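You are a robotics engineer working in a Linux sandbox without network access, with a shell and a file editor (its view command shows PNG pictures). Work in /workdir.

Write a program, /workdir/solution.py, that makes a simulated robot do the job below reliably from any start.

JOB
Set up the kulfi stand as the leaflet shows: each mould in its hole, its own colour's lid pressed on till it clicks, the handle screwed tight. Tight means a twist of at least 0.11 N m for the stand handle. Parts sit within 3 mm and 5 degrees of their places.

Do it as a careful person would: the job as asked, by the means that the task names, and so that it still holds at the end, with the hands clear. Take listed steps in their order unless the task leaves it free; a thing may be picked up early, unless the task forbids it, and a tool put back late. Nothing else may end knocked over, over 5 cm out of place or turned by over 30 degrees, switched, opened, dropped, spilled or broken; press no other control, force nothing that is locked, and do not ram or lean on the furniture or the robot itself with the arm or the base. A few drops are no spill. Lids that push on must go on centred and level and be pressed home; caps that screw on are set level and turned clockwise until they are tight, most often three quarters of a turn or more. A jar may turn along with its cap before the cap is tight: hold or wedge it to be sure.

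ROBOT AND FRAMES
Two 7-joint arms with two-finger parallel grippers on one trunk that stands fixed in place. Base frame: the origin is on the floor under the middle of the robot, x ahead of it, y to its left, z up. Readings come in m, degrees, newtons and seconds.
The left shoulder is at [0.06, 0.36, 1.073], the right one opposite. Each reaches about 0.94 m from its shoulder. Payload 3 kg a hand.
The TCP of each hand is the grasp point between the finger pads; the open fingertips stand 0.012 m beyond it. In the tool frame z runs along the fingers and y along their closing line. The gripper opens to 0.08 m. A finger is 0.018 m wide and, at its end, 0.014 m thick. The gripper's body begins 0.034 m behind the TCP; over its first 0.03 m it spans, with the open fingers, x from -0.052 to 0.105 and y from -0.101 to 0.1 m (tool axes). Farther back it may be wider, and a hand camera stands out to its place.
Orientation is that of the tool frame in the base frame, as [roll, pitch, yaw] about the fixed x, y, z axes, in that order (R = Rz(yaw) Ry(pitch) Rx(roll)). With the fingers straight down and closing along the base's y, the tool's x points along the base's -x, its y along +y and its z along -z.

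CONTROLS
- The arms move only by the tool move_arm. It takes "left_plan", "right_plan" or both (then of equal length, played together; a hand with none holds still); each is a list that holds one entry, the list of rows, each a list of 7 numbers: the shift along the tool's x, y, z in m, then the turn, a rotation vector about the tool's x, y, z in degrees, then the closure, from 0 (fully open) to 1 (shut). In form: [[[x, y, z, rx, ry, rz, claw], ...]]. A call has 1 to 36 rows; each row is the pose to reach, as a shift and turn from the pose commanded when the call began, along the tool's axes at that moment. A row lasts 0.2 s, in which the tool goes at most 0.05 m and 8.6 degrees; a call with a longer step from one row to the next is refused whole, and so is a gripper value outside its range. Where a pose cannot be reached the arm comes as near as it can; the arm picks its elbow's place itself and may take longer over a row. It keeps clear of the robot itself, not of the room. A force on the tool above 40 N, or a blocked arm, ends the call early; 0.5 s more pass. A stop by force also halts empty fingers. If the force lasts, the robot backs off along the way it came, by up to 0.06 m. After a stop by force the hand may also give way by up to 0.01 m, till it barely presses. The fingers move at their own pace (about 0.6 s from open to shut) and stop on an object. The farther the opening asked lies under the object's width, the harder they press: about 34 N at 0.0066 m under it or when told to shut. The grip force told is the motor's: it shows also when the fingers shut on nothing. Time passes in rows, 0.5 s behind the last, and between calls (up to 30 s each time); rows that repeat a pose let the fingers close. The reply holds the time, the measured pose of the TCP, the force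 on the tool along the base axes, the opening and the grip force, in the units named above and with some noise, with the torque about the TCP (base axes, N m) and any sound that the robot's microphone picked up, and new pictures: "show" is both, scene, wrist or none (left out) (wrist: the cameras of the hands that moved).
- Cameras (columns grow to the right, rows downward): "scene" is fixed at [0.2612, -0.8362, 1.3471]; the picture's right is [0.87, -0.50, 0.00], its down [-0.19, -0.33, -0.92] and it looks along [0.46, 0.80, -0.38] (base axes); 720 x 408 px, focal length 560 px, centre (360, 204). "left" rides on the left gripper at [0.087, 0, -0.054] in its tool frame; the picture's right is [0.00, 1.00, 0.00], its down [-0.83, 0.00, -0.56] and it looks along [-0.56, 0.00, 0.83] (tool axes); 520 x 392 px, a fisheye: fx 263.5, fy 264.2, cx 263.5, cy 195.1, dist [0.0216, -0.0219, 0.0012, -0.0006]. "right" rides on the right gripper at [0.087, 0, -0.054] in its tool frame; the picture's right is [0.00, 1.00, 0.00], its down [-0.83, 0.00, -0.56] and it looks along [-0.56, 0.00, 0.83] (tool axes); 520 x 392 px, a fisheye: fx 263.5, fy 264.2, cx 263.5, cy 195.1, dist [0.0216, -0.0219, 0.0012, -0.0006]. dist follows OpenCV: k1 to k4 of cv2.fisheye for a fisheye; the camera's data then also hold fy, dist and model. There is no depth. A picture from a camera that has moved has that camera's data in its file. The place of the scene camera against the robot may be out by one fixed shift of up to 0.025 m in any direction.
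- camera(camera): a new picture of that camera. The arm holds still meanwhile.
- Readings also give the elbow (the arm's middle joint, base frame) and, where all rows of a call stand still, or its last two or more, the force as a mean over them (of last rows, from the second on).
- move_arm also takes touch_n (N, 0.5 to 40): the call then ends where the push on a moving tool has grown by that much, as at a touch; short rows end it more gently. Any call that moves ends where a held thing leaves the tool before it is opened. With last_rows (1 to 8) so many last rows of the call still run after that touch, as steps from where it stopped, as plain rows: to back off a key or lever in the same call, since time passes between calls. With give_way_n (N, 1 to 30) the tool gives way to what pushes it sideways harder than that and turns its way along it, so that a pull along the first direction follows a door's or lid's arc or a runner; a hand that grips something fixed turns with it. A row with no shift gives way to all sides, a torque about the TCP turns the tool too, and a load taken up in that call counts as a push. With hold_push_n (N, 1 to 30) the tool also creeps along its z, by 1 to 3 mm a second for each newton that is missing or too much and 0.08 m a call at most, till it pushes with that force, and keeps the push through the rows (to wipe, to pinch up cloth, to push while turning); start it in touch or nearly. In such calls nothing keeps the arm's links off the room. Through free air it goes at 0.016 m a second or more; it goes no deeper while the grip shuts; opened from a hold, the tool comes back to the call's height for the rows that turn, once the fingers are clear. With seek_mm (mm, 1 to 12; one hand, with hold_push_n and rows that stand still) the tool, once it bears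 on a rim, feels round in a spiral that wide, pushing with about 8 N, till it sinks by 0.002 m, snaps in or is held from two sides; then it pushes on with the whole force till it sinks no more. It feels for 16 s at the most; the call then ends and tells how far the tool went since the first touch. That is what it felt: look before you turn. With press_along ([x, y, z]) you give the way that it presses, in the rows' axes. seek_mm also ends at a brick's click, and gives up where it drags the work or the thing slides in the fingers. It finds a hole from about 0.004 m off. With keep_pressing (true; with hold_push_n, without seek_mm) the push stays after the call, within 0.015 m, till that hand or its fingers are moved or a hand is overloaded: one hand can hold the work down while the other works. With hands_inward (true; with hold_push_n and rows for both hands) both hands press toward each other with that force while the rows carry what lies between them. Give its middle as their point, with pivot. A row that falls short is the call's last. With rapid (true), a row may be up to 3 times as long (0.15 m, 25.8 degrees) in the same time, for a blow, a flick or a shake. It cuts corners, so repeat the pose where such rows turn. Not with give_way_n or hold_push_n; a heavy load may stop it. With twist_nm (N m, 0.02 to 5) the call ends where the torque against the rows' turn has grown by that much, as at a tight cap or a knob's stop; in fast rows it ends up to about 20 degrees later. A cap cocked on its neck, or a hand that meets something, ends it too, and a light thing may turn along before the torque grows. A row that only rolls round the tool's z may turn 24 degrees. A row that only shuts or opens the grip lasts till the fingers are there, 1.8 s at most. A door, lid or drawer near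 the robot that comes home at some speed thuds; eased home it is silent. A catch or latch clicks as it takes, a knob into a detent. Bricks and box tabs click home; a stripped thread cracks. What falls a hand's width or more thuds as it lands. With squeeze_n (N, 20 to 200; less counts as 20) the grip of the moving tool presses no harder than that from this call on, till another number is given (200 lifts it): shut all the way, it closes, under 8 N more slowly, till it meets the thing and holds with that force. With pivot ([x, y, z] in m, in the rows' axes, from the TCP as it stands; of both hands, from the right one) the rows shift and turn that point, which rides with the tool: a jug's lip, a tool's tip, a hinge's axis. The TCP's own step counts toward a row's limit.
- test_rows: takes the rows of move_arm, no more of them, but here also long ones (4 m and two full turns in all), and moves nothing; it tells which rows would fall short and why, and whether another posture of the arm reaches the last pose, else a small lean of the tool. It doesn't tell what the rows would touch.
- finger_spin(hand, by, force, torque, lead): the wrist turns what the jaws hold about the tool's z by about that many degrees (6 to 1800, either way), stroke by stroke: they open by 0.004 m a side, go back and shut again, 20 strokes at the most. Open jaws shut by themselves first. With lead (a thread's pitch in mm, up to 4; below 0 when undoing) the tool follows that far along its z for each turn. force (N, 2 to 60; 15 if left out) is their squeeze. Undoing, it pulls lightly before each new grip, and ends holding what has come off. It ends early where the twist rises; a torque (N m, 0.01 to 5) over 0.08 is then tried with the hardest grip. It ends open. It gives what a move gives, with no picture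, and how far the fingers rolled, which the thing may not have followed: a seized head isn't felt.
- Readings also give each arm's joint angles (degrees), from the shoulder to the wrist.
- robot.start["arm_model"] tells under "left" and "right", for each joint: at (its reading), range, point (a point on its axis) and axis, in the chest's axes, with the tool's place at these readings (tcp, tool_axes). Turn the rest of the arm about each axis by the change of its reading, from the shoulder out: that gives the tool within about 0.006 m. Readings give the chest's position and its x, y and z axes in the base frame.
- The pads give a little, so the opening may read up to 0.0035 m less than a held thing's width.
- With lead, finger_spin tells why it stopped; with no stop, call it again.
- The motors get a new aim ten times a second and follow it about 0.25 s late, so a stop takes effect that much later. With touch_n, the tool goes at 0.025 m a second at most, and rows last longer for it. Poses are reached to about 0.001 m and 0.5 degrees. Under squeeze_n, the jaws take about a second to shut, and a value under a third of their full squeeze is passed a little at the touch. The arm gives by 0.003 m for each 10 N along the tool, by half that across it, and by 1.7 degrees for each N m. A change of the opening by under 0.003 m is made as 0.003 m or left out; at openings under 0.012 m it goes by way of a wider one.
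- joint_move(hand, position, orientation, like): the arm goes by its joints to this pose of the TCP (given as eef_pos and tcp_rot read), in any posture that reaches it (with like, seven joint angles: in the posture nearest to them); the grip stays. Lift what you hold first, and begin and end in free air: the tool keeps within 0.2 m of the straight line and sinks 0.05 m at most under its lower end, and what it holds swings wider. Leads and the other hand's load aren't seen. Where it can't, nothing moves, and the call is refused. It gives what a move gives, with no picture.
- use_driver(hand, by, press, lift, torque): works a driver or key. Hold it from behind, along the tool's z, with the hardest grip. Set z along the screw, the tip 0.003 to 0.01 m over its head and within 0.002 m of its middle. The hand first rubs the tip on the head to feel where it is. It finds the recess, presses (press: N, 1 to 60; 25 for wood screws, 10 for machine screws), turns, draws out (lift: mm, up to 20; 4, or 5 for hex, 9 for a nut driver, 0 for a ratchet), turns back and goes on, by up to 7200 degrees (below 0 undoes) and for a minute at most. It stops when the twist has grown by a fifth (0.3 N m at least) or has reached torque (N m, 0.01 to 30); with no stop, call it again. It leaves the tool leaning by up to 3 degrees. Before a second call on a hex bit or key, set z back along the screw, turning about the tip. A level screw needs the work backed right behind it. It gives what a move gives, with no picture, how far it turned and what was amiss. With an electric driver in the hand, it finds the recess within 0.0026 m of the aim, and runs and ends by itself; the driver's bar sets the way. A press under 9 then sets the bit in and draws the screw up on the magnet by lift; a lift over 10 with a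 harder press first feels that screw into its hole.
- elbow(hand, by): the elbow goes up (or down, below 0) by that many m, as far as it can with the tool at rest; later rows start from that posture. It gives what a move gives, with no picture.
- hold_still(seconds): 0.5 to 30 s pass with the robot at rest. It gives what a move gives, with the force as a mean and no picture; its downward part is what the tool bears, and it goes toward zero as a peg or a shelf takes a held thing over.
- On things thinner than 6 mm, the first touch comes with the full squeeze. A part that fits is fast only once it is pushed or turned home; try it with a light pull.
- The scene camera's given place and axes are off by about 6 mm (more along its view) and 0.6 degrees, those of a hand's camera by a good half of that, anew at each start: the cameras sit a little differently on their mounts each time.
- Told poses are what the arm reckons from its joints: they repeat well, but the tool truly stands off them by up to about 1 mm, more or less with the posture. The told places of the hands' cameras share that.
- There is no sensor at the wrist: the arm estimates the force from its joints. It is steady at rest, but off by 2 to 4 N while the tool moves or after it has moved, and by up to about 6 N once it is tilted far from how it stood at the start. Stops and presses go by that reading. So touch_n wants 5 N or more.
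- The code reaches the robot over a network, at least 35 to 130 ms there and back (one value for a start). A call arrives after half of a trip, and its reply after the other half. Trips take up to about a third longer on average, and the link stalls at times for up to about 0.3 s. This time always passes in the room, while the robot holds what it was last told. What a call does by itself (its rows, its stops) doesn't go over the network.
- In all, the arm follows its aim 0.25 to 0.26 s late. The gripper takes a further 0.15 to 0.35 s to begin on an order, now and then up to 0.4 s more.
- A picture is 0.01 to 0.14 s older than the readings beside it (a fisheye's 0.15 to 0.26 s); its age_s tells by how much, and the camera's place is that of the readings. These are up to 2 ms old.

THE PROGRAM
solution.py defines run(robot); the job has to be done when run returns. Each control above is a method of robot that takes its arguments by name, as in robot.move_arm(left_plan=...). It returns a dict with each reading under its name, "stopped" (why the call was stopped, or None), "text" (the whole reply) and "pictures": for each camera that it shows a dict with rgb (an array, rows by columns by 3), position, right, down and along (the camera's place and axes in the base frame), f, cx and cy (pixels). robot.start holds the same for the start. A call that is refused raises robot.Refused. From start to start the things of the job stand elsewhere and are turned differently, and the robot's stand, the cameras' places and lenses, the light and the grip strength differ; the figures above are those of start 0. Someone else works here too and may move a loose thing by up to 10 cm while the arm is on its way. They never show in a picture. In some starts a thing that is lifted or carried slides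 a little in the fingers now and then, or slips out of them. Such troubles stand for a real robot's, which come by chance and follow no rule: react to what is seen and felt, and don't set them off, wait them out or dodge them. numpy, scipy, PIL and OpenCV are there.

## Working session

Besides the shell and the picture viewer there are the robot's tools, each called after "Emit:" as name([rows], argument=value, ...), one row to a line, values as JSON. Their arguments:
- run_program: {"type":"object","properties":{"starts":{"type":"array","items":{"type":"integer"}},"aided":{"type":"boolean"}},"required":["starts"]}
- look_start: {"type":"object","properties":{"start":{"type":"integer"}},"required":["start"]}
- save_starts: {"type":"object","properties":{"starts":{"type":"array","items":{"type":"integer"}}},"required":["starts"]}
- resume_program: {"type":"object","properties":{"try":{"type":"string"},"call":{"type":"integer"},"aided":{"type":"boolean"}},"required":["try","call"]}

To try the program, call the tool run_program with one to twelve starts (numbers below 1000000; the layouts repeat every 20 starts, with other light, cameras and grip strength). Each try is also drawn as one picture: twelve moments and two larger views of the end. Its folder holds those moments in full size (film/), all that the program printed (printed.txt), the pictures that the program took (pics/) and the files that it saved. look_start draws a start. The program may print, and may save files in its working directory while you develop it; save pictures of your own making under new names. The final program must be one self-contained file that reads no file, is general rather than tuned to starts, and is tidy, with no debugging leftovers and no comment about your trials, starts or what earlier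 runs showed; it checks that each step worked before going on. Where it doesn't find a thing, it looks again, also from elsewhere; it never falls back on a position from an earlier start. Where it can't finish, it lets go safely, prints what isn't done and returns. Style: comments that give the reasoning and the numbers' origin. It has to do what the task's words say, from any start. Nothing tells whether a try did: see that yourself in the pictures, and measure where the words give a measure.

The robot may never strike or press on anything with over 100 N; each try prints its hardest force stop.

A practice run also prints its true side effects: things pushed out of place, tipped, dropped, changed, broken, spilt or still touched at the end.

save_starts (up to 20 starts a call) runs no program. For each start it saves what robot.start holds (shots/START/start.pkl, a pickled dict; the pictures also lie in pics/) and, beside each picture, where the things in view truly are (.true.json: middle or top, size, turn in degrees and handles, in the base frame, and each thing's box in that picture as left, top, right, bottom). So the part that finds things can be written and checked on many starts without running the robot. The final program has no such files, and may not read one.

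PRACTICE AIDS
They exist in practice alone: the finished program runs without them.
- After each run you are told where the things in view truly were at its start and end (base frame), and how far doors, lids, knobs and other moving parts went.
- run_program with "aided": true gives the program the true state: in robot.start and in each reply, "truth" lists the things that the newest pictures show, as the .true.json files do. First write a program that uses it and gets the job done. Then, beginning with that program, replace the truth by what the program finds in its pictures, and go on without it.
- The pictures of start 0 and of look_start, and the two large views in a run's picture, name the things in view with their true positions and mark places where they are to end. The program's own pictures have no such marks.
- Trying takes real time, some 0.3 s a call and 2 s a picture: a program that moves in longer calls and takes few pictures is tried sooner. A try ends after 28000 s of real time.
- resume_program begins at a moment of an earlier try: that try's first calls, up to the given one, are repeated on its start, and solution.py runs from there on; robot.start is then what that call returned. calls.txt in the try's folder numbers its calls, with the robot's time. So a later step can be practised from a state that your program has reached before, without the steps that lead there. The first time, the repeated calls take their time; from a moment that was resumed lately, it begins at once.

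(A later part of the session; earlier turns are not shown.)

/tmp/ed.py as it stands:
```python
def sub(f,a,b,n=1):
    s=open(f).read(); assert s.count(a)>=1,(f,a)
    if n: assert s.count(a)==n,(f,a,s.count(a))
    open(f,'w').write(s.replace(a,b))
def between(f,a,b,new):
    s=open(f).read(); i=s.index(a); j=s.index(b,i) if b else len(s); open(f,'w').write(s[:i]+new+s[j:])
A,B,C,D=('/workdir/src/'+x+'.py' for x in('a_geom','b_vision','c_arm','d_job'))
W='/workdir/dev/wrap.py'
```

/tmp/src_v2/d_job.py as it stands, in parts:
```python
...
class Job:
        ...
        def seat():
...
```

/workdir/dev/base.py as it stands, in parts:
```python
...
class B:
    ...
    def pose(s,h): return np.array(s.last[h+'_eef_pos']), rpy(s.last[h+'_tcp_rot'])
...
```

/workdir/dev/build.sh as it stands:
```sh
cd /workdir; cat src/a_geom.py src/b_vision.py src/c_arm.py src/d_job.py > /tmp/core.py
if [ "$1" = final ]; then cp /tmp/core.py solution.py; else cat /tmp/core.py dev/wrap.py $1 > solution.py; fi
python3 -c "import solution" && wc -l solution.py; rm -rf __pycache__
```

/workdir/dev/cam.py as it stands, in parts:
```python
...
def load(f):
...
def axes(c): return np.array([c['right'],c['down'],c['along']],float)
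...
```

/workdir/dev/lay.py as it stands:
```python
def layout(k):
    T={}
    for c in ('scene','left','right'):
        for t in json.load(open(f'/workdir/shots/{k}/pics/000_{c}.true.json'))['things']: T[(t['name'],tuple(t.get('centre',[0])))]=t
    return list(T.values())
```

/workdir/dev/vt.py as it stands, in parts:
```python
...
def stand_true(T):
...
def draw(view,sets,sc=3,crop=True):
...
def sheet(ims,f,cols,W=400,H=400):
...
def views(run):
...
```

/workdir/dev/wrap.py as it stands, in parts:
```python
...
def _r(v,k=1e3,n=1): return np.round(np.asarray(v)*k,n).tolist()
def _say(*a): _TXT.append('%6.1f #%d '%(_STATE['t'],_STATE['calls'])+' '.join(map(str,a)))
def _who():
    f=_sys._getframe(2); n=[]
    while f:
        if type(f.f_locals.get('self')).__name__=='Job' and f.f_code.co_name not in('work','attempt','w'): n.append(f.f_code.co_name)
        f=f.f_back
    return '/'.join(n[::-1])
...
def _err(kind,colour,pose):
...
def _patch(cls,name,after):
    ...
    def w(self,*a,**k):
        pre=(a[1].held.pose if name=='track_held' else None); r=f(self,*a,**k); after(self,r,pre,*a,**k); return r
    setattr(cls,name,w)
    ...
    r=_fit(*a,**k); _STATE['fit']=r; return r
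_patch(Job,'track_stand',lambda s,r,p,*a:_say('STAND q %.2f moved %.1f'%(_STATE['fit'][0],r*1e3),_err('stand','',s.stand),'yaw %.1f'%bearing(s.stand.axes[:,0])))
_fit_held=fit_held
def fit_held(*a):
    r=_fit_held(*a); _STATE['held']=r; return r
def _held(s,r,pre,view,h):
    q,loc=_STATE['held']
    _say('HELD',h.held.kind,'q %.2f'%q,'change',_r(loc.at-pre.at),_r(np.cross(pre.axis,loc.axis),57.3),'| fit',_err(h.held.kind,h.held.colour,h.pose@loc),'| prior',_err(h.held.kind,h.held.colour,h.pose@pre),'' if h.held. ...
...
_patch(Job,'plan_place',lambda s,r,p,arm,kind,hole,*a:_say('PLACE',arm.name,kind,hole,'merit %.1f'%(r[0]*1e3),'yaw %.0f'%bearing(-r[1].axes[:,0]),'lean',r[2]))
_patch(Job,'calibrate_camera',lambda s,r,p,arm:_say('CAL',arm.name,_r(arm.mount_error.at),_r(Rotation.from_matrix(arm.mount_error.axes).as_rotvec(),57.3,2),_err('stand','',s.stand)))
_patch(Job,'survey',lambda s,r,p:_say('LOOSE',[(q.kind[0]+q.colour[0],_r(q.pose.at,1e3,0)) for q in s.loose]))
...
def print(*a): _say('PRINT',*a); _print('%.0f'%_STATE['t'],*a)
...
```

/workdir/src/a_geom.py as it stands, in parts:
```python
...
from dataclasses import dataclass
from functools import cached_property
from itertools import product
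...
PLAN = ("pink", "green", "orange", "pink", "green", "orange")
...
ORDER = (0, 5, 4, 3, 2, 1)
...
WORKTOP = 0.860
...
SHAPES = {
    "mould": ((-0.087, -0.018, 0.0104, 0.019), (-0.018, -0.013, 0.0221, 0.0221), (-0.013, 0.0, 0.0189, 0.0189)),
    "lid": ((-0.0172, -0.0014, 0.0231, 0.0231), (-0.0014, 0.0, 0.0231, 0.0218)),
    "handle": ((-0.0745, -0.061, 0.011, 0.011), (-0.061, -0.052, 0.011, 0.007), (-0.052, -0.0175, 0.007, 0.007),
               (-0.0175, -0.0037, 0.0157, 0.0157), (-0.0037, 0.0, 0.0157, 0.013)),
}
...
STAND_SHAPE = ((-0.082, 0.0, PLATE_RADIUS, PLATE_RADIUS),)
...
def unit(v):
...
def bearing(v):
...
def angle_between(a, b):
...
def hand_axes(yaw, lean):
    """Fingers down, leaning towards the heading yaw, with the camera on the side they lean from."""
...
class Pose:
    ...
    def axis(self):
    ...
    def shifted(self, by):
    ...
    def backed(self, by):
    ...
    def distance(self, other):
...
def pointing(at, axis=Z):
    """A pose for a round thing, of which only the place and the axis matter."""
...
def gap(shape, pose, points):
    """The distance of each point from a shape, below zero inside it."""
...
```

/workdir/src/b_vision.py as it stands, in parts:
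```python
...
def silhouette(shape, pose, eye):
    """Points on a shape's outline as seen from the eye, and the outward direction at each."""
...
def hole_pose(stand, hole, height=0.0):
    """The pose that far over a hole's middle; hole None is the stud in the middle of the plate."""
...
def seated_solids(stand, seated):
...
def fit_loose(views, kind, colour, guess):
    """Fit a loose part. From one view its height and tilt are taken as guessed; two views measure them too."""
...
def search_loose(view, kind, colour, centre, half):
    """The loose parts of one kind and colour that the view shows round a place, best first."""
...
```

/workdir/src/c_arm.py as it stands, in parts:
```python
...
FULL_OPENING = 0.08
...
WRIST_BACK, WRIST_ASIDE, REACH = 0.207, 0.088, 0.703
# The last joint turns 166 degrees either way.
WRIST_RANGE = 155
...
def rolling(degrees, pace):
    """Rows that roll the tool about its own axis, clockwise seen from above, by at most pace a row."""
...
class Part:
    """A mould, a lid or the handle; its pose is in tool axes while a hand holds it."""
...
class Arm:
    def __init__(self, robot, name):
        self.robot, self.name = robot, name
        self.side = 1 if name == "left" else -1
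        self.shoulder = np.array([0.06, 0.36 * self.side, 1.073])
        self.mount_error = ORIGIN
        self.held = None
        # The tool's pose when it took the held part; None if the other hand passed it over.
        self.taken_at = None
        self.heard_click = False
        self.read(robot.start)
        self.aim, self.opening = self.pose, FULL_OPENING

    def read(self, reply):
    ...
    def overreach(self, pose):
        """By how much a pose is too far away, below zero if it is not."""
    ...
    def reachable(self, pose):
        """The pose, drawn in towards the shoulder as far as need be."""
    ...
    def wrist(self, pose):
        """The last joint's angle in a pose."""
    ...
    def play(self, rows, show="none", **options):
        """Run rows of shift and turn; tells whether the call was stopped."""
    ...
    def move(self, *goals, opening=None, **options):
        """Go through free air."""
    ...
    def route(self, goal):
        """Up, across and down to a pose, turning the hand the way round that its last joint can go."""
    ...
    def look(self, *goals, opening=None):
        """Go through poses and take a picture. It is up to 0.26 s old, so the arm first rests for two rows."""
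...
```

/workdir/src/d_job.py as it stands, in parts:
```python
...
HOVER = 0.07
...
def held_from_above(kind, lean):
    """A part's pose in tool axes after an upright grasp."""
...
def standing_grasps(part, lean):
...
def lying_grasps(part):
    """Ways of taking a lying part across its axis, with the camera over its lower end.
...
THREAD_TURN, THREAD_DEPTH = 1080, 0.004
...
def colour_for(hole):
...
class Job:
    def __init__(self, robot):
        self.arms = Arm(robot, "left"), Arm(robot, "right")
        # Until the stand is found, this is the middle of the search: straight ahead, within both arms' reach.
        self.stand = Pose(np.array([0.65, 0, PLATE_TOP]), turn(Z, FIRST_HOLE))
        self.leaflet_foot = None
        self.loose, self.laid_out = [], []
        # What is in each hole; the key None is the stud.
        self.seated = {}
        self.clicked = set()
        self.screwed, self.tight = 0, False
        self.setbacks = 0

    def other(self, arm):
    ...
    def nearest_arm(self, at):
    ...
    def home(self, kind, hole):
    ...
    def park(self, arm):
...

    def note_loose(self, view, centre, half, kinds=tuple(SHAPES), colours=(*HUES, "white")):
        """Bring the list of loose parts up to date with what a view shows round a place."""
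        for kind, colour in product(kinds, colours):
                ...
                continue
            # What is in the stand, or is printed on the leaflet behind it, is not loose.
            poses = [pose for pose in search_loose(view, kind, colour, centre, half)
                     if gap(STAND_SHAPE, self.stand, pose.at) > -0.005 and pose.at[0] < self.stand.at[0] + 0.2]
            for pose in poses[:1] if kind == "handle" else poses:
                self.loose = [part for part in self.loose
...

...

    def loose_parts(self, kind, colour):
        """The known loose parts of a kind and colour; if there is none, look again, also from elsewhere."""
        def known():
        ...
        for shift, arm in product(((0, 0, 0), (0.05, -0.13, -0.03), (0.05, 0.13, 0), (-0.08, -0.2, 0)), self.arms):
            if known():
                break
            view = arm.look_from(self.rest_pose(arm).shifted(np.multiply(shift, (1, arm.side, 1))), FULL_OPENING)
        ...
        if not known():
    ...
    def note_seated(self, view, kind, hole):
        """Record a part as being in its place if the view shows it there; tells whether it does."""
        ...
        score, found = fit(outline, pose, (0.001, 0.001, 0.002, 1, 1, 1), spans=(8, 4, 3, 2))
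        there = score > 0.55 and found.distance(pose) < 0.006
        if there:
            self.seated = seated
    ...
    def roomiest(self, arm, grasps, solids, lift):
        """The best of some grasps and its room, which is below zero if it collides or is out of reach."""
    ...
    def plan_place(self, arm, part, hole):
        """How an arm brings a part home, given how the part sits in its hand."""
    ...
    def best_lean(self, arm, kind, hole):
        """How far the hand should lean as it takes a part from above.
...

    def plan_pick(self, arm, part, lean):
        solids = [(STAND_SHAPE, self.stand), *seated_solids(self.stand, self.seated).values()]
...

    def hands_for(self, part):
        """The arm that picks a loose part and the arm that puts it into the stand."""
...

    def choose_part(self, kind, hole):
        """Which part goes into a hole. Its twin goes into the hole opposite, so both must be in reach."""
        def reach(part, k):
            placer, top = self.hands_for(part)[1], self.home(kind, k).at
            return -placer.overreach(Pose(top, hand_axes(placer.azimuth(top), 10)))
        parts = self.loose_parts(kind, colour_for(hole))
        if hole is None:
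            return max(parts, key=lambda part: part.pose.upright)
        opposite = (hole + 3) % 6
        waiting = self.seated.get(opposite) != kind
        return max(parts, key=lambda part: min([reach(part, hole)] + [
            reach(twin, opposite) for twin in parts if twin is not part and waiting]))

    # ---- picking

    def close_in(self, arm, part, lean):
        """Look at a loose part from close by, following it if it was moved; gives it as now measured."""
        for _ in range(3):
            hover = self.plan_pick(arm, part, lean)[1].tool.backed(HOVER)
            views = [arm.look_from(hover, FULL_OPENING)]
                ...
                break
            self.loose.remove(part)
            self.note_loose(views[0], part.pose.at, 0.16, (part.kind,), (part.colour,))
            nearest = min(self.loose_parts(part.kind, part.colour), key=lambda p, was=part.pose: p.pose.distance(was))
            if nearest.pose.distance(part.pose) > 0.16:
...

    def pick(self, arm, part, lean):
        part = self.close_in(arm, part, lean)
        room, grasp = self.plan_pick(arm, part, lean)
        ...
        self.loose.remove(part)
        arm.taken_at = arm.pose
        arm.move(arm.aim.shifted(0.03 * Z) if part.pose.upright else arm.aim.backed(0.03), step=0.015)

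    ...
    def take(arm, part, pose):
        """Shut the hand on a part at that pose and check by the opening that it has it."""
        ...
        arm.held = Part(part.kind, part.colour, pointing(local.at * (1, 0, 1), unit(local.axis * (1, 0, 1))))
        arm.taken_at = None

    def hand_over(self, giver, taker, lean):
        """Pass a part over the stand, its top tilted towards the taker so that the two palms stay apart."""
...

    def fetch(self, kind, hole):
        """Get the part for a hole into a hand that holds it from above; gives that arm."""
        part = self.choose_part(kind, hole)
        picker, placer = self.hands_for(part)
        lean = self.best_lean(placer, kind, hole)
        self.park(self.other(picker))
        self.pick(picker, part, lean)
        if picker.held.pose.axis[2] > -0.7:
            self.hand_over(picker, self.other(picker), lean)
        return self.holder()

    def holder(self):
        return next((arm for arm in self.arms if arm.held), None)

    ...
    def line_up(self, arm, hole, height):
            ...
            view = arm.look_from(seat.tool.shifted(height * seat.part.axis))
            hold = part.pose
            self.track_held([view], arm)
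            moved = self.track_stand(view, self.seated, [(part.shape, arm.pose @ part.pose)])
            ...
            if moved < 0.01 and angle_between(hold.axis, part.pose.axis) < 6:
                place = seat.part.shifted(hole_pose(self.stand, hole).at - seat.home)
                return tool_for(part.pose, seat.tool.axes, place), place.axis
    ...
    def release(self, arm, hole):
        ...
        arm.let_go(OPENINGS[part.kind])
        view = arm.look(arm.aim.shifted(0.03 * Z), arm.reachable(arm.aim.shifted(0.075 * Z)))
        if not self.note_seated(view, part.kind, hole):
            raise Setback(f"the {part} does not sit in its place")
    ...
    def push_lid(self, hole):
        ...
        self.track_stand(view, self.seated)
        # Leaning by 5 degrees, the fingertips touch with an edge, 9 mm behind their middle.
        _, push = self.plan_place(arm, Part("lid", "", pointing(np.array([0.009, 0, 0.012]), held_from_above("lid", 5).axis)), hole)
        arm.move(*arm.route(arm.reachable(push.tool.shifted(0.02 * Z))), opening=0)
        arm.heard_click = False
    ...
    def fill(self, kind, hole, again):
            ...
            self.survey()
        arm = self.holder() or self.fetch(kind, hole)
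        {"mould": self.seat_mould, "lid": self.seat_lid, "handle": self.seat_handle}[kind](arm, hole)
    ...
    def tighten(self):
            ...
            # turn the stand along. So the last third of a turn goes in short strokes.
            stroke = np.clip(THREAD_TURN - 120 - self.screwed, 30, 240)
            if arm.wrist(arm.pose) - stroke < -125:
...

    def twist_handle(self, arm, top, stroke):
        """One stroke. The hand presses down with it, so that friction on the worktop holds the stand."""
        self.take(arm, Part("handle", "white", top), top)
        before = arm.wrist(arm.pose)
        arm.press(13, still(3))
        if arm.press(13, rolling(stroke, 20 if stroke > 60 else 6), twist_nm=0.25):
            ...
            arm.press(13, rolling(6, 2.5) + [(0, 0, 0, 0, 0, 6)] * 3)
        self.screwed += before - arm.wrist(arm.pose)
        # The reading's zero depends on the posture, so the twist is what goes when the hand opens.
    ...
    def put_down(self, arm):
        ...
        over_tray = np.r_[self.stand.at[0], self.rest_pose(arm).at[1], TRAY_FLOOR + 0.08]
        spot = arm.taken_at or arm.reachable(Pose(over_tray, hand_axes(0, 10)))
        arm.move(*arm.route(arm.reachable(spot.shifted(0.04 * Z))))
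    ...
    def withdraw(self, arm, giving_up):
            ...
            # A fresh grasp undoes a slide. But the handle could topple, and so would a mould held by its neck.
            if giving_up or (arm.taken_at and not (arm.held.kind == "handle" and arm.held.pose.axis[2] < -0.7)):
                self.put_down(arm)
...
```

```bash
cd /workdir; python3 - <<'E'
exec(open('/tmp/ed.py').read())
sub(A,'from functools import cached_property','from functools import cached_property, partial')
sub(C,'# The last joint turns 166 degrees either way.','# The last joint turns 164 degrees either way from its middle.')
sub(C,'''        # The tool's pose when it took the held part; None if the other hand passed it over.
        self.taken_at = None
''','''        # The grasp with which the held part was picked up; None if the other hand passed it over.
        self.source = None
''')
between(D,'    def plan_pick(self','    def hands_for','''    def plan_pick(self, arm, part, hole):
        solids = [(STAND_SHAPE, self.stand), *seated_solids(self.stand, self.seated).values()]
        solids += [(p.shape, p.pose) for p in self.loose if p is not part and p.pose.distance(part.pose) < 0.22]
        if part.pose.upright:
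            return self.roomiest(arm, standing_grasps(part, self.best_lean(arm, part.kind, hole)), solids, HOVER)
        return self.roomiest(arm, lying_grasps(part), solids, HOVER)

''')
between(D,'    def hands_for','    def choose_part','')
sub(D,'''            placer, top = self.hands_for(part)[1], self.home(kind, k).at
''','''            picker, top = self.nearest_arm(part.pose.at), self.home(kind, k).at
            placer = picker if part.pose.upright else self.other(picker)
''')
sub(D,'def close_in(self, arm, part, lean):','def close_in(self, arm, part, hole):')
sub(D,'self.plan_pick(arm, part, lean)','self.plan_pick(arm, part, hole)',2)
sub(D,'def pick(self, arm, part, lean):\n        part = self.close_in(arm, part, lean)','def pick(self, arm, part, hole):\n        part = self.close_in(arm, part, hole)')
sub(D,'        arm.taken_at = arm.pose\n','        arm.source = grasp\n')
sub(D,'        arm.taken_at = None\n','        arm.source = None\n')
between(D,'    def fetch(self','    def holder','''    def fetch(self, kind, hole):
        """Get the part for a hole into a hand that holds it from above; gives that arm."""
        if not self.holder():
            part = self.choose_part(kind, hole)
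            picker = self.nearest_arm(part.pose.at)
            self.park(self.other(picker))
            self.pick(picker, part, hole)
        arm = self.holder()
        if arm.source and not arm.source.part.upright:
            self.hand_over(arm, self.other(arm), self.best_lean(self.other(arm), kind, hole))
        return self.holder()

''')
sub(D,'arm = self.holder() or self.fetch(kind, hole)','arm = self.fetch(kind, hole)')
sub(D,'''            hold = part.pose
''','''            hold, centre = part.pose, hole_pose(self.stand, hole).at
''')
sub(D,'- seat.home)','- centre)')
between(D,'        # Leaning by 5 degrees, the fingertips','        arm.move(*arm.route(arm.reachable(push','''        # The leaning fingertips touch with their edge on the camera's side, which goes on the lid's middle.
        under = pointing((0.009, 0, 0.012), held_from_above("lid", self.best_lean(arm, "lid", hole)).axis)
        _, push = self.plan_place(arm, Part("lid", PLAN[hole], under), hole)
''')
between(D,'''            stroke = np.clip(THREAD''','''        view = arm.look(arm.aim.shifted(0.03 * Z), arm.reachable(arm.aim.shifted(0.075 * Z)))
        if not self.note_seated(view, "handle"''','''            self.twist_handle(arm, start, top, np.clip(THREAD_TURN - 120 - self.screwed, 30, 240))
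''')
sub(D,'''    def twist_handle(self, arm, top, stroke):
        """One stroke. The hand presses down with it, so that friction on the worktop holds the stand."""
        self.take(arm, Part("handle", "white", top), top)
        before = arm.wrist(arm.pose)
''','''    def twist_handle(self, arm, start, top, stroke):
        """One stroke. The hand presses down with it, so that friction on the worktop holds the stand."""
        arm.play(rolling(arm.wrist(arm.pose) - arm.wrist(start), 22))
        arm.aim = arm.pose
        arm.move(start)
        self.take(arm, Part("handle", "white", top), top)
''')
sub(D,'self.screwed += before - arm.wrist(arm.pose)','self.screwed += arm.wrist(start) - arm.wrist(arm.pose)')
sub(D,'spot = arm.taken_at or arm.reachable(','spot = arm.source.tool if arm.source else arm.reachable(')
sub(D,'''            if giving_up or (arm.taken_at and not (arm.held.kind == "handle" and arm.held.pose.axis[2] < -0.7)):''','''            if giving_up or (arm.source and arm.held.kind != "handle"):''')

# dev wrapper
between(W,"_patch(Job,'track_stand'","_fit_held=","""_patch(Job,'track_stand',lambda s,r,p,*a:_say('STAND q %.2f moved %.1f'%(_STATE['fit'][0],r*1e3),_err('stand','',s.stand),'yaw %.1f'%bearing(s.stand.axes[:,0])))
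""")
between(W,"def _held(s,r","_patch(Job,'calibrate_camera'","""_th=Job.track_held
def _held(views,h):
    pre=h.held.pose; _th(views,h); q,loc=_STATE['held']
    _say('HELD',h.held.kind,'q %.2f'%q,'change',_r(loc.at-pre.at),_r(np.cross(pre.axis,loc.axis),57.3),'| fit',_err(h.held.kind,h.held.colour,h.pose@loc),'| prior',_err(h.held.kind,h.held.colour,h.pose@pre),'' if h.held.pose is not pre else 'kept')
Job.track_held=staticmethod(_held)
_patch(Job,'note_seated',lambda s,r,p,v,kind,hole:_say('SEATED',hole,kind,r,'q %.2f'%_STATE['fit'][0],_r(_STATE['fit'][1].at-s.home(kind,hole).at)))
_patch(Job,'plan_pick',lambda s,r,p,arm,part,*a:_say('PICK',arm.name,part.kind,part.colour,'merit %.1f'%(r[0]*1e3),_r(Rotation.from_matrix(r[1].tool.axes@hand_axes(0,0).T).as_euler('ZYX',degrees=True),1,0),_r(part.pose.at),_r(part.pose.axis,1,2),_err(part.kind,part.colour,part.pose)))
_patch(Job,'plan_place',lambda s,r,p,arm,part,hole:part.colour and _say('PLACE',arm.name,part.kind,hole,'merit %.1f'%(r[0]*1e3),_r(Rotation.from_matrix(r[1].tool.axes@hand_axes(0,0).T).as_euler('ZYX',degrees=True),1,0),'tilt %.0f'%angle_between(r[1].part.axis,Z)))
""")
sub(W,"pre=(a[1].held.pose if name=='track_held' else None); r=f(self,*a,**k); after(self,r,pre,*a,**k); return r","r=f(self,*a,**k); after(self,r,None,*a,**k); return r")
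sub(W,"not in('work','attempt','w')","not in('work','attempt','w','<lambda>','fill','fetch')")
E
sed -i 's/^exec(open(.\/workdir\/src\/c_arm.py.).read())/&\nexec(open("\/workdir\/src\/d_job.py").read())/' dev/vt.py
sh dev/build.sh
cat > /tmp/t9.py <<'E'
exec(open('/workdir/dev/vt.py').read())
import multiprocessing as mp
class R: pass
def job_for(k):
    r=R(); r.start=pickle.load(open(f'/workdir/shots/{k}/start.pkl','rb')); J=Job(r); T=layout(k)
    J.stand=stand_true(T); m=[t['centre'][0]+.044+.02 for t in T if 'kulfi mould' in t['name']]
    J.leaflet_foot=np.array([max(J.stand.at[0]+0.085,np.median(m)),0,WORKTOP]); return J
def one(k):
    J=job_for(k); out=[]; t=time.time()
    for kind in('mould','lid','handle'):
        J.seated={h:'mould' if kind=='mould' else 'lid' for h in range(6)}
        row=[]
        for arm in J.arms:
            for h in(range(6) if kind!='handle' else [None]):
                lean=J.best_lean(arm,kind,h); r0=J.plan_place(arm,Part(kind,'',held_from_above(kind,lean)),h)[0]
                rs=[J.plan_place(arm,Part(kind,'',held_from_above(kind,lean+d)),h)[0] for d in(-24,24)]
                row.append('%d:%.0f/%.0f/%.0f'%(lean,r0*1e3,rs[0]*1e3,rs[1]*1e3))
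        out.append(kind[0]+' '+' '.join(row))
    top=J.home('handle',None).at; a=J.nearest_arm(top)
    return '%d stand %s tighten overreach %.1f  t%.0f\n  '%(k,J.stand.at[:2],1e3*a.overreach(Pose(top-0.006*Z,hand_axes(0,0))),time.time()-t)+'\n  '.join(out)
if __name__=='__main__':
    with mp.Pool(4) as p:
        for s in p.map(one,[0,7,10,18,19,13,4,16]): print(s)
E
nproc; OMP_NUM_THREADS=1 python3 /tmp/t9.py
```

```text
1438 solution.py
2
0 stand [ 0.74 -0.  ] tighten overreach -3.8  t27
  m 15:12/10/11 10:12/12/11 10:12/12/11 10:12/12/11 15:12/12/11 20:-1/-6/3 20:-1/-3/3 15:12/12/11 10:12/12/11 10:12/12/11 10:12/12/11 15:12/10/11
  l 10:12/4/12 10:12/12/12 10:12/12/12 10:12/12/12 10:12/12/12 15:-2/-45/-2 15:1/-42/-2 10:12/12/12 10:12/12/12 10:12/12/12 10:12/12/12 10:12/4/12
  h 10:12/12/12 10:12/12/12
7 stand [0.74 0.03] tighten overreach -15.2  t27
  m 10:12/7/11 10:12/12/11 10:12/12/11 10:12/12/11 10:12/12/11 15:5/4/-1 20:3/-34/3 20:12/12/11 10:12/12/11 10:12/12/11 10:12/12/11 20:12/12/11
  l 10:12/4/12 10:12/12/12 10:12/12/12 10:12/12/12 10:12/12/12 15:2/-19/1 20:-3/-111/-13 15:12/-12/12 10:12/12/12 10:12/12/12 10:12/12/12 15:12/-15/12
  h 10:12/12/12 10:12/12/12
10 stand [ 0.68 -0.09] tighten overreach -93.4  t27
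  m 10:12/9/11 10:12/12/11 10:12/12/11 10:12/12/11 10:12/12/11 10:4/5/-1 10:12/12/11 10:12/12/11 10:12/12/11 10:12/12/11 10:12/12/11 10:12/12/11
  l 10:12/7/12 10:12/12/12 10:12/12/12 10:12/12/12 10:12/12/12 15:1/-28/-1 10:12/12/12 10:12/12/12 10:12/12/12 10:12/12/12 10:12/12/12 10:12/12/12
  h 10:12/12/12 10:12/12/12
18 stand [ 0.62 -0.12] tighten overreach -159.7  t27
  m 10:12/12/11 10:12/12/11 10:12/12/11 10:12/12/11 10:12/12/11 20:9/3/4 10:12/12/11 10:12/12/11 10:12/12/11 10:12/12/11 10:12/12/11 10:12/12/11
  l 10:12/12/12 10:12/12/12 10:12/12/12 10:12/12/12 10:12/12/12 20:12/-16/4 10:12/12/12 10:12/12/12 10:12/12/12 10:12/12/12 10:12/12/12 10:12/12/12
  h 10:12/12/12 10:12/12/12
19 stand [0.63 0.08] tighten overreach -134.9  t27
  m 10:12/12/11 10:12/12/11 10:12/12/11 10:12/12/11 10:12/12/11 10:12/12/11 20:12/11/3 10:12/12/11 10:12/12/11 10:12/12/11 10:12/12/11 10:12/10/11
  l 10:12/12/12 10:12/12/12 10:12/12/12 10:12/12/12 10:12/12/12 10:12/12/12 15:10/9/1 10:12/12/12 10:12/12/12 10:12/12/12 10:12/12/12 10:12/8/12
  h 10:12/12/12 10:12/12/12
13 stand [ 0.64 -0.03] tighten overreach -110.2  t27
  m 10:12/12/11 10:12/12/11 10:12/12/11 10:12/12/11 10:12/12/11 10:12/12/12 10:12/12/11 10:12/12/11 10:12/12/11 10:12/12/11 10:12/12/11 10:12/12/11
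  l 10:12/12/12 10:12/12/12 10:12/12/12 10:12/12/12 10:12/12/12 10:12/12/12 10:12/12/12 10:12/12/12 10:12/12/12 10:12/12/12 10:12/12/12 10:12/12/12
  h 10:12/12/12 10:12/12/12
4 stand [0.69 0.03] tighten overreach -64.5  t27
  m 10:12/12/11 10:12/12/11 10:12/12/11 10:12/12/11 10:12/12/11 10:12/12/11 15:5/4/-0 10:12/12/11 10:12/12/11 10:12/12/11 10:12/12/11 10:12/12/11
  l 10:12/2/12 10:12/12/12 10:12/12/12 10:12/12/12 10:12/12/12 10:12/12/12 10:1/1/1 10:12/12/12 10:12/12/12 10:12/12/12 10:12/12/12 10:12/12/12
  h 10:12/12/12 10:12/12/12
16 stand [ 0.7  -0.14] tighten overreach -96.3  t27
  m 20:11/-3/7 10:12/12/11 10:12/12/11 10:12/12/11 20:12/-23/11 20:3/-75/3 20:11/9/7 10:12/12/11 10:12/12/11 10:12/12/11 10:12/12/11 10:12/12/11
  l 20:9/-82/8 10:12/12/12 10:12/12/12 10:12/12/12 20:4/-96/9 20:-42/-153/-19 15:9/8/8 10:12/12/12 10:12/12/12 10:12/12/12 10:12/12/12 15:12/9/12
  h 15:12/-6/12 10:12/12/12
```

```bash
cd /workdir; python3 - <<'E'
exec(open('/tmp/ed.py').read())
sub(D,'''    def loose_parts(self, kind, colour):
        """The known loose parts of a kind and colour; if there is none, look again, also from elsewhere."""''','''    def loose_parts(self, kind, colour, expected=1):
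        """The known loose parts of a kind and colour; if some are missing, look again, also from elsewhere."""''')
sub(D,'''            if known():
                break''','''            if len(known()) >= expected:
                break''')
between(D,'''        parts = self.loose_parts(kind, colour_for(hole))''','''    # ---- picking''','''        if hole is None:
            return max(self.loose_parts(kind, "white"), key=lambda part: part.pose.upright)
        opposite = (hole + 3) % 6
        waiting = self.seated.get(opposite) != kind
        parts = self.loose_parts(kind, PLAN[hole], 1 + waiting)
        return max(parts, key=lambda part: min([reach(part, hole)] + [
            reach(twin, opposite) for twin in parts if twin is not part and waiting]))

''')
E
cat > /tmp/t10.py <<'E'
exec(open('/workdir/dev/vt.py').read())
import multiprocessing as mp, os
R12=[os.path.basename(r) for r in sorted(glob.glob('/workdir/runs/012_*'))]
def tr(v,kind,colour,at):
    n={'mould':'%s kulfi mould'%colour,'lid':'%s mould lid'%colour,'handle':'stand handle'}[kind]
    T=[t for t in v.truth if t['name']==n]
    return min(T,key=lambda t:np.linalg.norm(np.array(t['centre'])-at)) if T else None
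MID={'mould':.044,'lid':.0085,'handle':.0375}
def one(run):
    V=views(run); out=[]
    for v in V: v.calibrated=True
    J=Job.__new__(Job); fits=[]
    g=globals(); f0=g['fit']
    def ff(*a,**k):
        r=f0(*a,**k); fits.append(r); return r
    g['fit']=ff
    for i,v in enumerate(V):
        w=v.who
        if 'survey' in w:
            hs=search_loose(v,'handle','white',v.tool.at,0.28)
            out.append(('H',v.d['hand'],[(h.upright,np.round(h.at-v.stand.at,2).tolist()) for h in hs]))
        if 'back_out_and_look' in w or (w=='tighten'):
            kind='handle' if ('handle' in w or w=='tighten') else 'lid' if 'lid' in w else 'mould'
            hole=None if kind=='handle' else [h for h in ORDER if v.seated.get(h)!=kind][0]
            J.stand=v.stand; J.seated={k:x for k,x in v.seated.items() if k is not None}
            r=J.note_seated(v,kind,hole); out.append(('P',kind,r,fits[-1][0],1e3*fits[-1][1].distance(J.home(kind,hole))))
            # negatives: the next hole, and a lid on the mould that has none
            J.seated={**v.seated,hole:kind}; base=dict(J.seated)
            if kind!='handle':
                tests=[(kind,h) for h in ORDER if base.get(h)!=kind][:1]+([('lid',hole)] if kind=='mould' else [('handle',None)])
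                for k2,h2 in tests:
                    J.seated=dict(base); r=J.note_seated(v,k2,h2); out.append(('N',k2+('/same' if h2==hole else ''),r,fits[-1][0],1e3*fits[-1][1].distance(J.home(k2,h2))))
    g['fit']=f0
    return out
if __name__=='__main__':
    with mp.Pool(2) as p: res=p.map(one,R12)
    for run,o in zip(R12,res): print(run,[x[1][0]+str(x[2]) for x in o if x[0]=='H'])
    import collections
    S=collections.defaultdict(list)
    for o in res:
        for x in o:
            if x[0] in 'PN': S[x[:2]].append(x[2:])
    for k,a in S.items():
        a=np.array(a,float); print(k,len(a),'true',a[:,0].sum(),'q',np.percentile(a[:,1],[0,10,50,90,100]),'d',np.percentile(a[:,2],[0,10,50,90,100]))
E
time OMP_NUM_THREADS=1 python3 /tmp/t10.py
```

```text
012_start103 ['l[]', 'r[(np.True_, [0.0, -0.48, -0.0]), (np.False_, [0.05, -0.52, -0.06])]', 'l[]', 'r[(np.True_, [0.01, -0.48, -0.0])]']
012_start104 ['l[]', 'r[(np.True_, [-0.0, -0.44, -0.0])]', 'l[(np.True_, [0.16, 0.19, -0.0])]', 'r[(np.True_, [0.0, -0.44, -0.0])]']
012_start106 ['l[]', 'r[(np.True_, [0.01, -0.43, -0.0])]', 'l[]', 'r[(np.True_, [0.02, -0.42, -0.0])]']
012_start109 ['l[]', 'r[(np.True_, [0.04, -0.47, -0.0])]', 'l[]', 'r[(np.True_, [0.04, -0.47, -0.0])]']
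012_start110 ['l[]', 'r[(np.True_, [0.03, -0.43, -0.0])]', 'l[]', 'r[(np.True_, [0.04, -0.43, -0.0])]']
012_start111 ['l[]', 'r[(np.True_, [-0.01, -0.46, -0.0])]', 'l[]', 'r[(np.True_, [-0.01, -0.46, -0.0])]']
012_start113 ['l[]', 'r[(np.True_, [-0.01, -0.45, -0.0])]', 'l[]', 'r[(np.True_, [-0.0, -0.45, -0.0])]']
012_start115 ['l[]', 'r[(np.True_, [0.04, -0.46, -0.0])]', 'l[]', 'r[(np.True_, [0.05, -0.46, -0.0])]']
012_start117 ['l[]', 'r[(np.True_, [-0.03, -0.43, -0.0])]', 'l[]', 'r[(np.True_, [-0.02, -0.43, -0.0])]']
012_start118 ['l[]', 'r[(np.True_, [0.0, -0.45, -0.0])]', 'l[]', 'r[(np.True_, [0.01, -0.45, -0.0])]']
012_start119 ['l[]', 'r[(np.True_, [0.0, -0.45, -0.0])]', 'l[]', 'r[(np.True_, [0.01, -0.45, -0.0])]']
012_start127 ['l[]', 'r[(np.True_, [-0.03, -0.41, -0.0])]', 'l[]', 'r[(np.True_, [-0.02, -0.41, -0.0])]']
('P', 'mould') 72 true 72.0 q [0.95 0.99 1.   1.   1.  ] d [0.19 0.31 0.66 1.17 1.61]
('N', 'mould') 60 true 0.0 q [0. 0. 0. 0. 0.] d [0.   0.   0.   0.   0.03]
('N', 'lid/same') 72 true 1.0 q [0.29 0.4  0.48 0.53 0.57] d [0.38 4.36 5.38 6.16 6.41]
('P', 'lid') 72 true 72.0 q [0.8  0.86 0.97 0.99 1.  ] d [0.82 1.1  1.52 1.98 2.23]
('N', 'lid') 60 true 0.0 q [0.27 0.33 0.4  0.55 0.73] d [0.48 1.14 4.35 7.13 9.13]
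('N', 'handle') 72 true 0.0 q [0.02 0.04 0.1  0.17 0.22] d [0.01 0.28 0.74 1.61 2.92]
('P', 'handle') 36 true 32.0 q [0.49 0.57 0.82 0.94 0.96] d [0.22 0.62 3.13 3.7  4.07]
real	0m28.095s
user	0m54.016s
sys	0m0.773s
```

```bash
cd /workdir; cat > /tmp/t11.py <<'E'
exec(open('/workdir/dev/vt.py').read())
ims=[]
for run,idx in(('012_start104',2),('012_start103',1)):
    V=[v for v in views(run) if 'survey' in v.who]; v=V[idx]
    hs=search_loose(v,'handle','white',v.tool.at,0.28)
    for h in hs: print(h.at,h.axis,fit_loose([v],'handle','white',h)[0])
    ims.append(draw(v,[(silhouette(SHAPES['handle'],h,v.eye)[0],(0,0,255)) for h in hs],2,False))
sheet(ims,'v/a.png',2,800,600)
E
python3 /tmp/t11.py; sed -i 's/1e3\*fits\[-1\]\[1\].distance(J.home(kind,hole))/1e3*(fits[-1][1].at-J.home(kind,hole).at)[2]/; s/1e3\*fits\[-1\]\[1\].distance(J.home(k2,h2))/1e3*(fits[-1][1].at-J.home(k2,h2).at)[2]/; s/^    for run,o in zip.*//' /tmp/t10.py; cat >> /tmp/t10.py <<'E'
    for k in(('N','lid'),('N','lid/same')): print(np.array(sorted(S[k],key=lambda x:-x[1])[:8],float)[:,1:].T)
E
OMP_NUM_THREADS=1 python3 /tmp/t10.py
```

```text
[0.84 0.22 0.94] [0. 0. 1.] 0.6904761904761905
[ 0.69 -0.53  0.94] [-0. -0.  1.] 0.7045454545454546
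[ 0.73 -0.58  0.88] [ 0.79 -0.61  0.09] 0.6687116564417178
('P', 'mould') 72 true 72.0 q [0.95 0.99 1.   1.   1.  ] d [-0.75 -0.21  0.31  0.87  1.52]
('N', 'mould') 60 true 0.0 q [0. 0. 0. 0. 0.] d [-0.03  0.    0.    0.    0.01]
('N', 'lid/same') 72 true 1.0 q [0.29 0.4  0.48 0.53 0.57] d [-6.38 -6.13 -5.28 -4.25 -0.2 ]
('P', 'lid') 72 true 72.0 q [0.8  0.86 0.97 0.99 1.  ] d [0.67 1.06 1.42 1.83 2.15]
('N', 'lid') 60 true 0.0 q [0.27 0.33 0.4  0.55 0.73] d [-9.03 -7.1  -4.28 -1.09  0.22]
('N', 'handle') 72 true 0.0 q [0.02 0.04 0.1  0.17 0.22] d [-2.19 -1.01  0.19  1.17  2.86]
('P', 'handle') 36 true 32.0 q [0.49 0.57 0.82 0.94 0.96] d [-0.75 -0.27  3.08  3.62  4.06]
[[ 0.73  0.59  0.57  0.56  0.56  0.55  0.54  0.54]
 [-9.03 -7.39 -6.93 -7.88 -7.65 -6.54 -6.66 -7.26]]
[[ 0.57  0.55  0.55  0.54  0.54  0.54  0.54  0.53]
 [-6.38 -5.91 -4.94 -6.35 -6.38 -5.91 -5.53 -5.92]]
```

View /workdir/v/a.png

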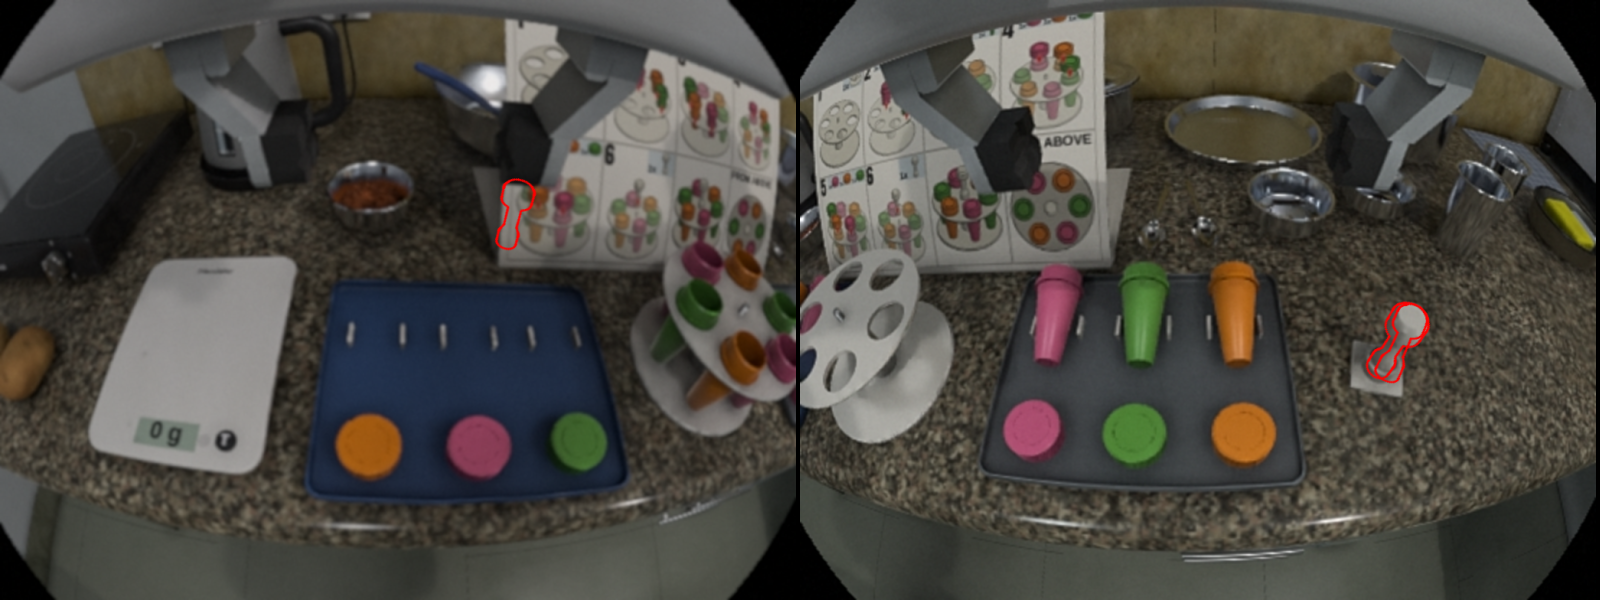

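```bash
cd /workdir; python3 - <<'E'
exec(open('/tmp/ed.py').read())
sub(D,'''            # What is in the stand, or is printed on the leaflet behind it, is not loose.
            poses = [pose for pose in search_loose(view, kind, colour, centre, half)
                     if gap(STAND_SHAPE, self.stand, pose.at) > -0.005 and pose.at[0] < self.stand.at[0] + 0.2]
''','''            poses = [pose for pose in search_loose(view, kind, colour, centre, half) if self.could_be_loose(pose)]
''')
sub(D,'''    def note_loose(self''','''    def could_be_loose(self, pose):
        """What is in the stand is not loose, nor is a print on the leaflet, which is 0.5 m wide and behind it."""
        ahead, aside, _ = pose.backed(0.044).at - self.stand.at
        return gap(STAND_SHAPE, self.stand, pose.at) > -0.005 and ahead < (0.105 if abs(aside) < 0.3 else 0.2)

    def note_loose(self''')
sub(D,'''        self.loose, self.laid_out = [], []
''','''        # The loose parts, the poses in which they were first seen, and poses where a close look found none.
        self.loose, self.laid_out, self.vacant = [], [], []
''')
sub(D,'''            return max(self.loose_parts(kind, "white"), key=lambda part: part.pose.upright)
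''','''            # Other white things can pass for the handle from afar.
            return min(self.loose_parts(kind, "white"), key=lambda part: (
                sum(part.pose.distance(pose) < 0.02 for pose in self.vacant), not part.pose.upright))
''')
sub(D,'''            self.loose.remove(part)
            self.note_loose(views[0]''','''            self.loose.remove(part)
            self.vacant.append(part.pose)
            self.note_loose(views[0]''')
sub(D,'''        there = score > 0.55 and found.distance(pose) < 0.006
''','''        # A lid's outline half fits a bare mould, and the white handle is partly lost against the white plate.
        there = score > (0.36 if kind == "handle" else 0.65) and found.distance(pose.shifted(0.002 * Z)) < 0.005
''')
E
cat > dev/inject.py <<'E'

# ======================= development: deliberate drops, to practise the recovery
import zlib as _zlib
_pick=Job.pick; _INJ={}
def _drop(arm):
    c=float(1-(arm.width+0.012)/FULL_OPENING); r=arm.robot
    r.move_arm(**{arm.name+'_plan':[[[0,0,0,0,0,0,c]]*2]},show='none'); r.move_arm(**{arm.name+'_plan':[[[0,0,0,0,0,0,1.0]]*2]},show='none')
def _pk(self,arm,part,hole):
    _pick(self,arm,part,hole)
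    if not _INJ:
        g=np.random.default_rng(_zlib.crc32(repr(arm.robot.start['left_eef_pos']).encode()))
        _INJ['plan']={('mould',int(g.integers(6))):g.choice(HEIGHTS),('lid',int(g.integers(6))):g.choice(HEIGHTS),('handle',None):g.choice(HEIGHTS)}
    h=_INJ['plan'].pop((part.kind,hole),None)
    if h is not None:
        print('INJECT',part,hole,h)
        arm.move(arm.reachable(arm.aim.shifted((h-0.03)*Z+max(0,h-0.03)*unit((self.stand.at-arm.aim.at)*(1,1,0))*0.7))); _drop(arm)
Job.pick=_pk
HEIGHTS=[0.012,0.03,0.03,0.06]
E
sh dev/build.sh dev/inject.py
```

```text
1464 solution.py
```

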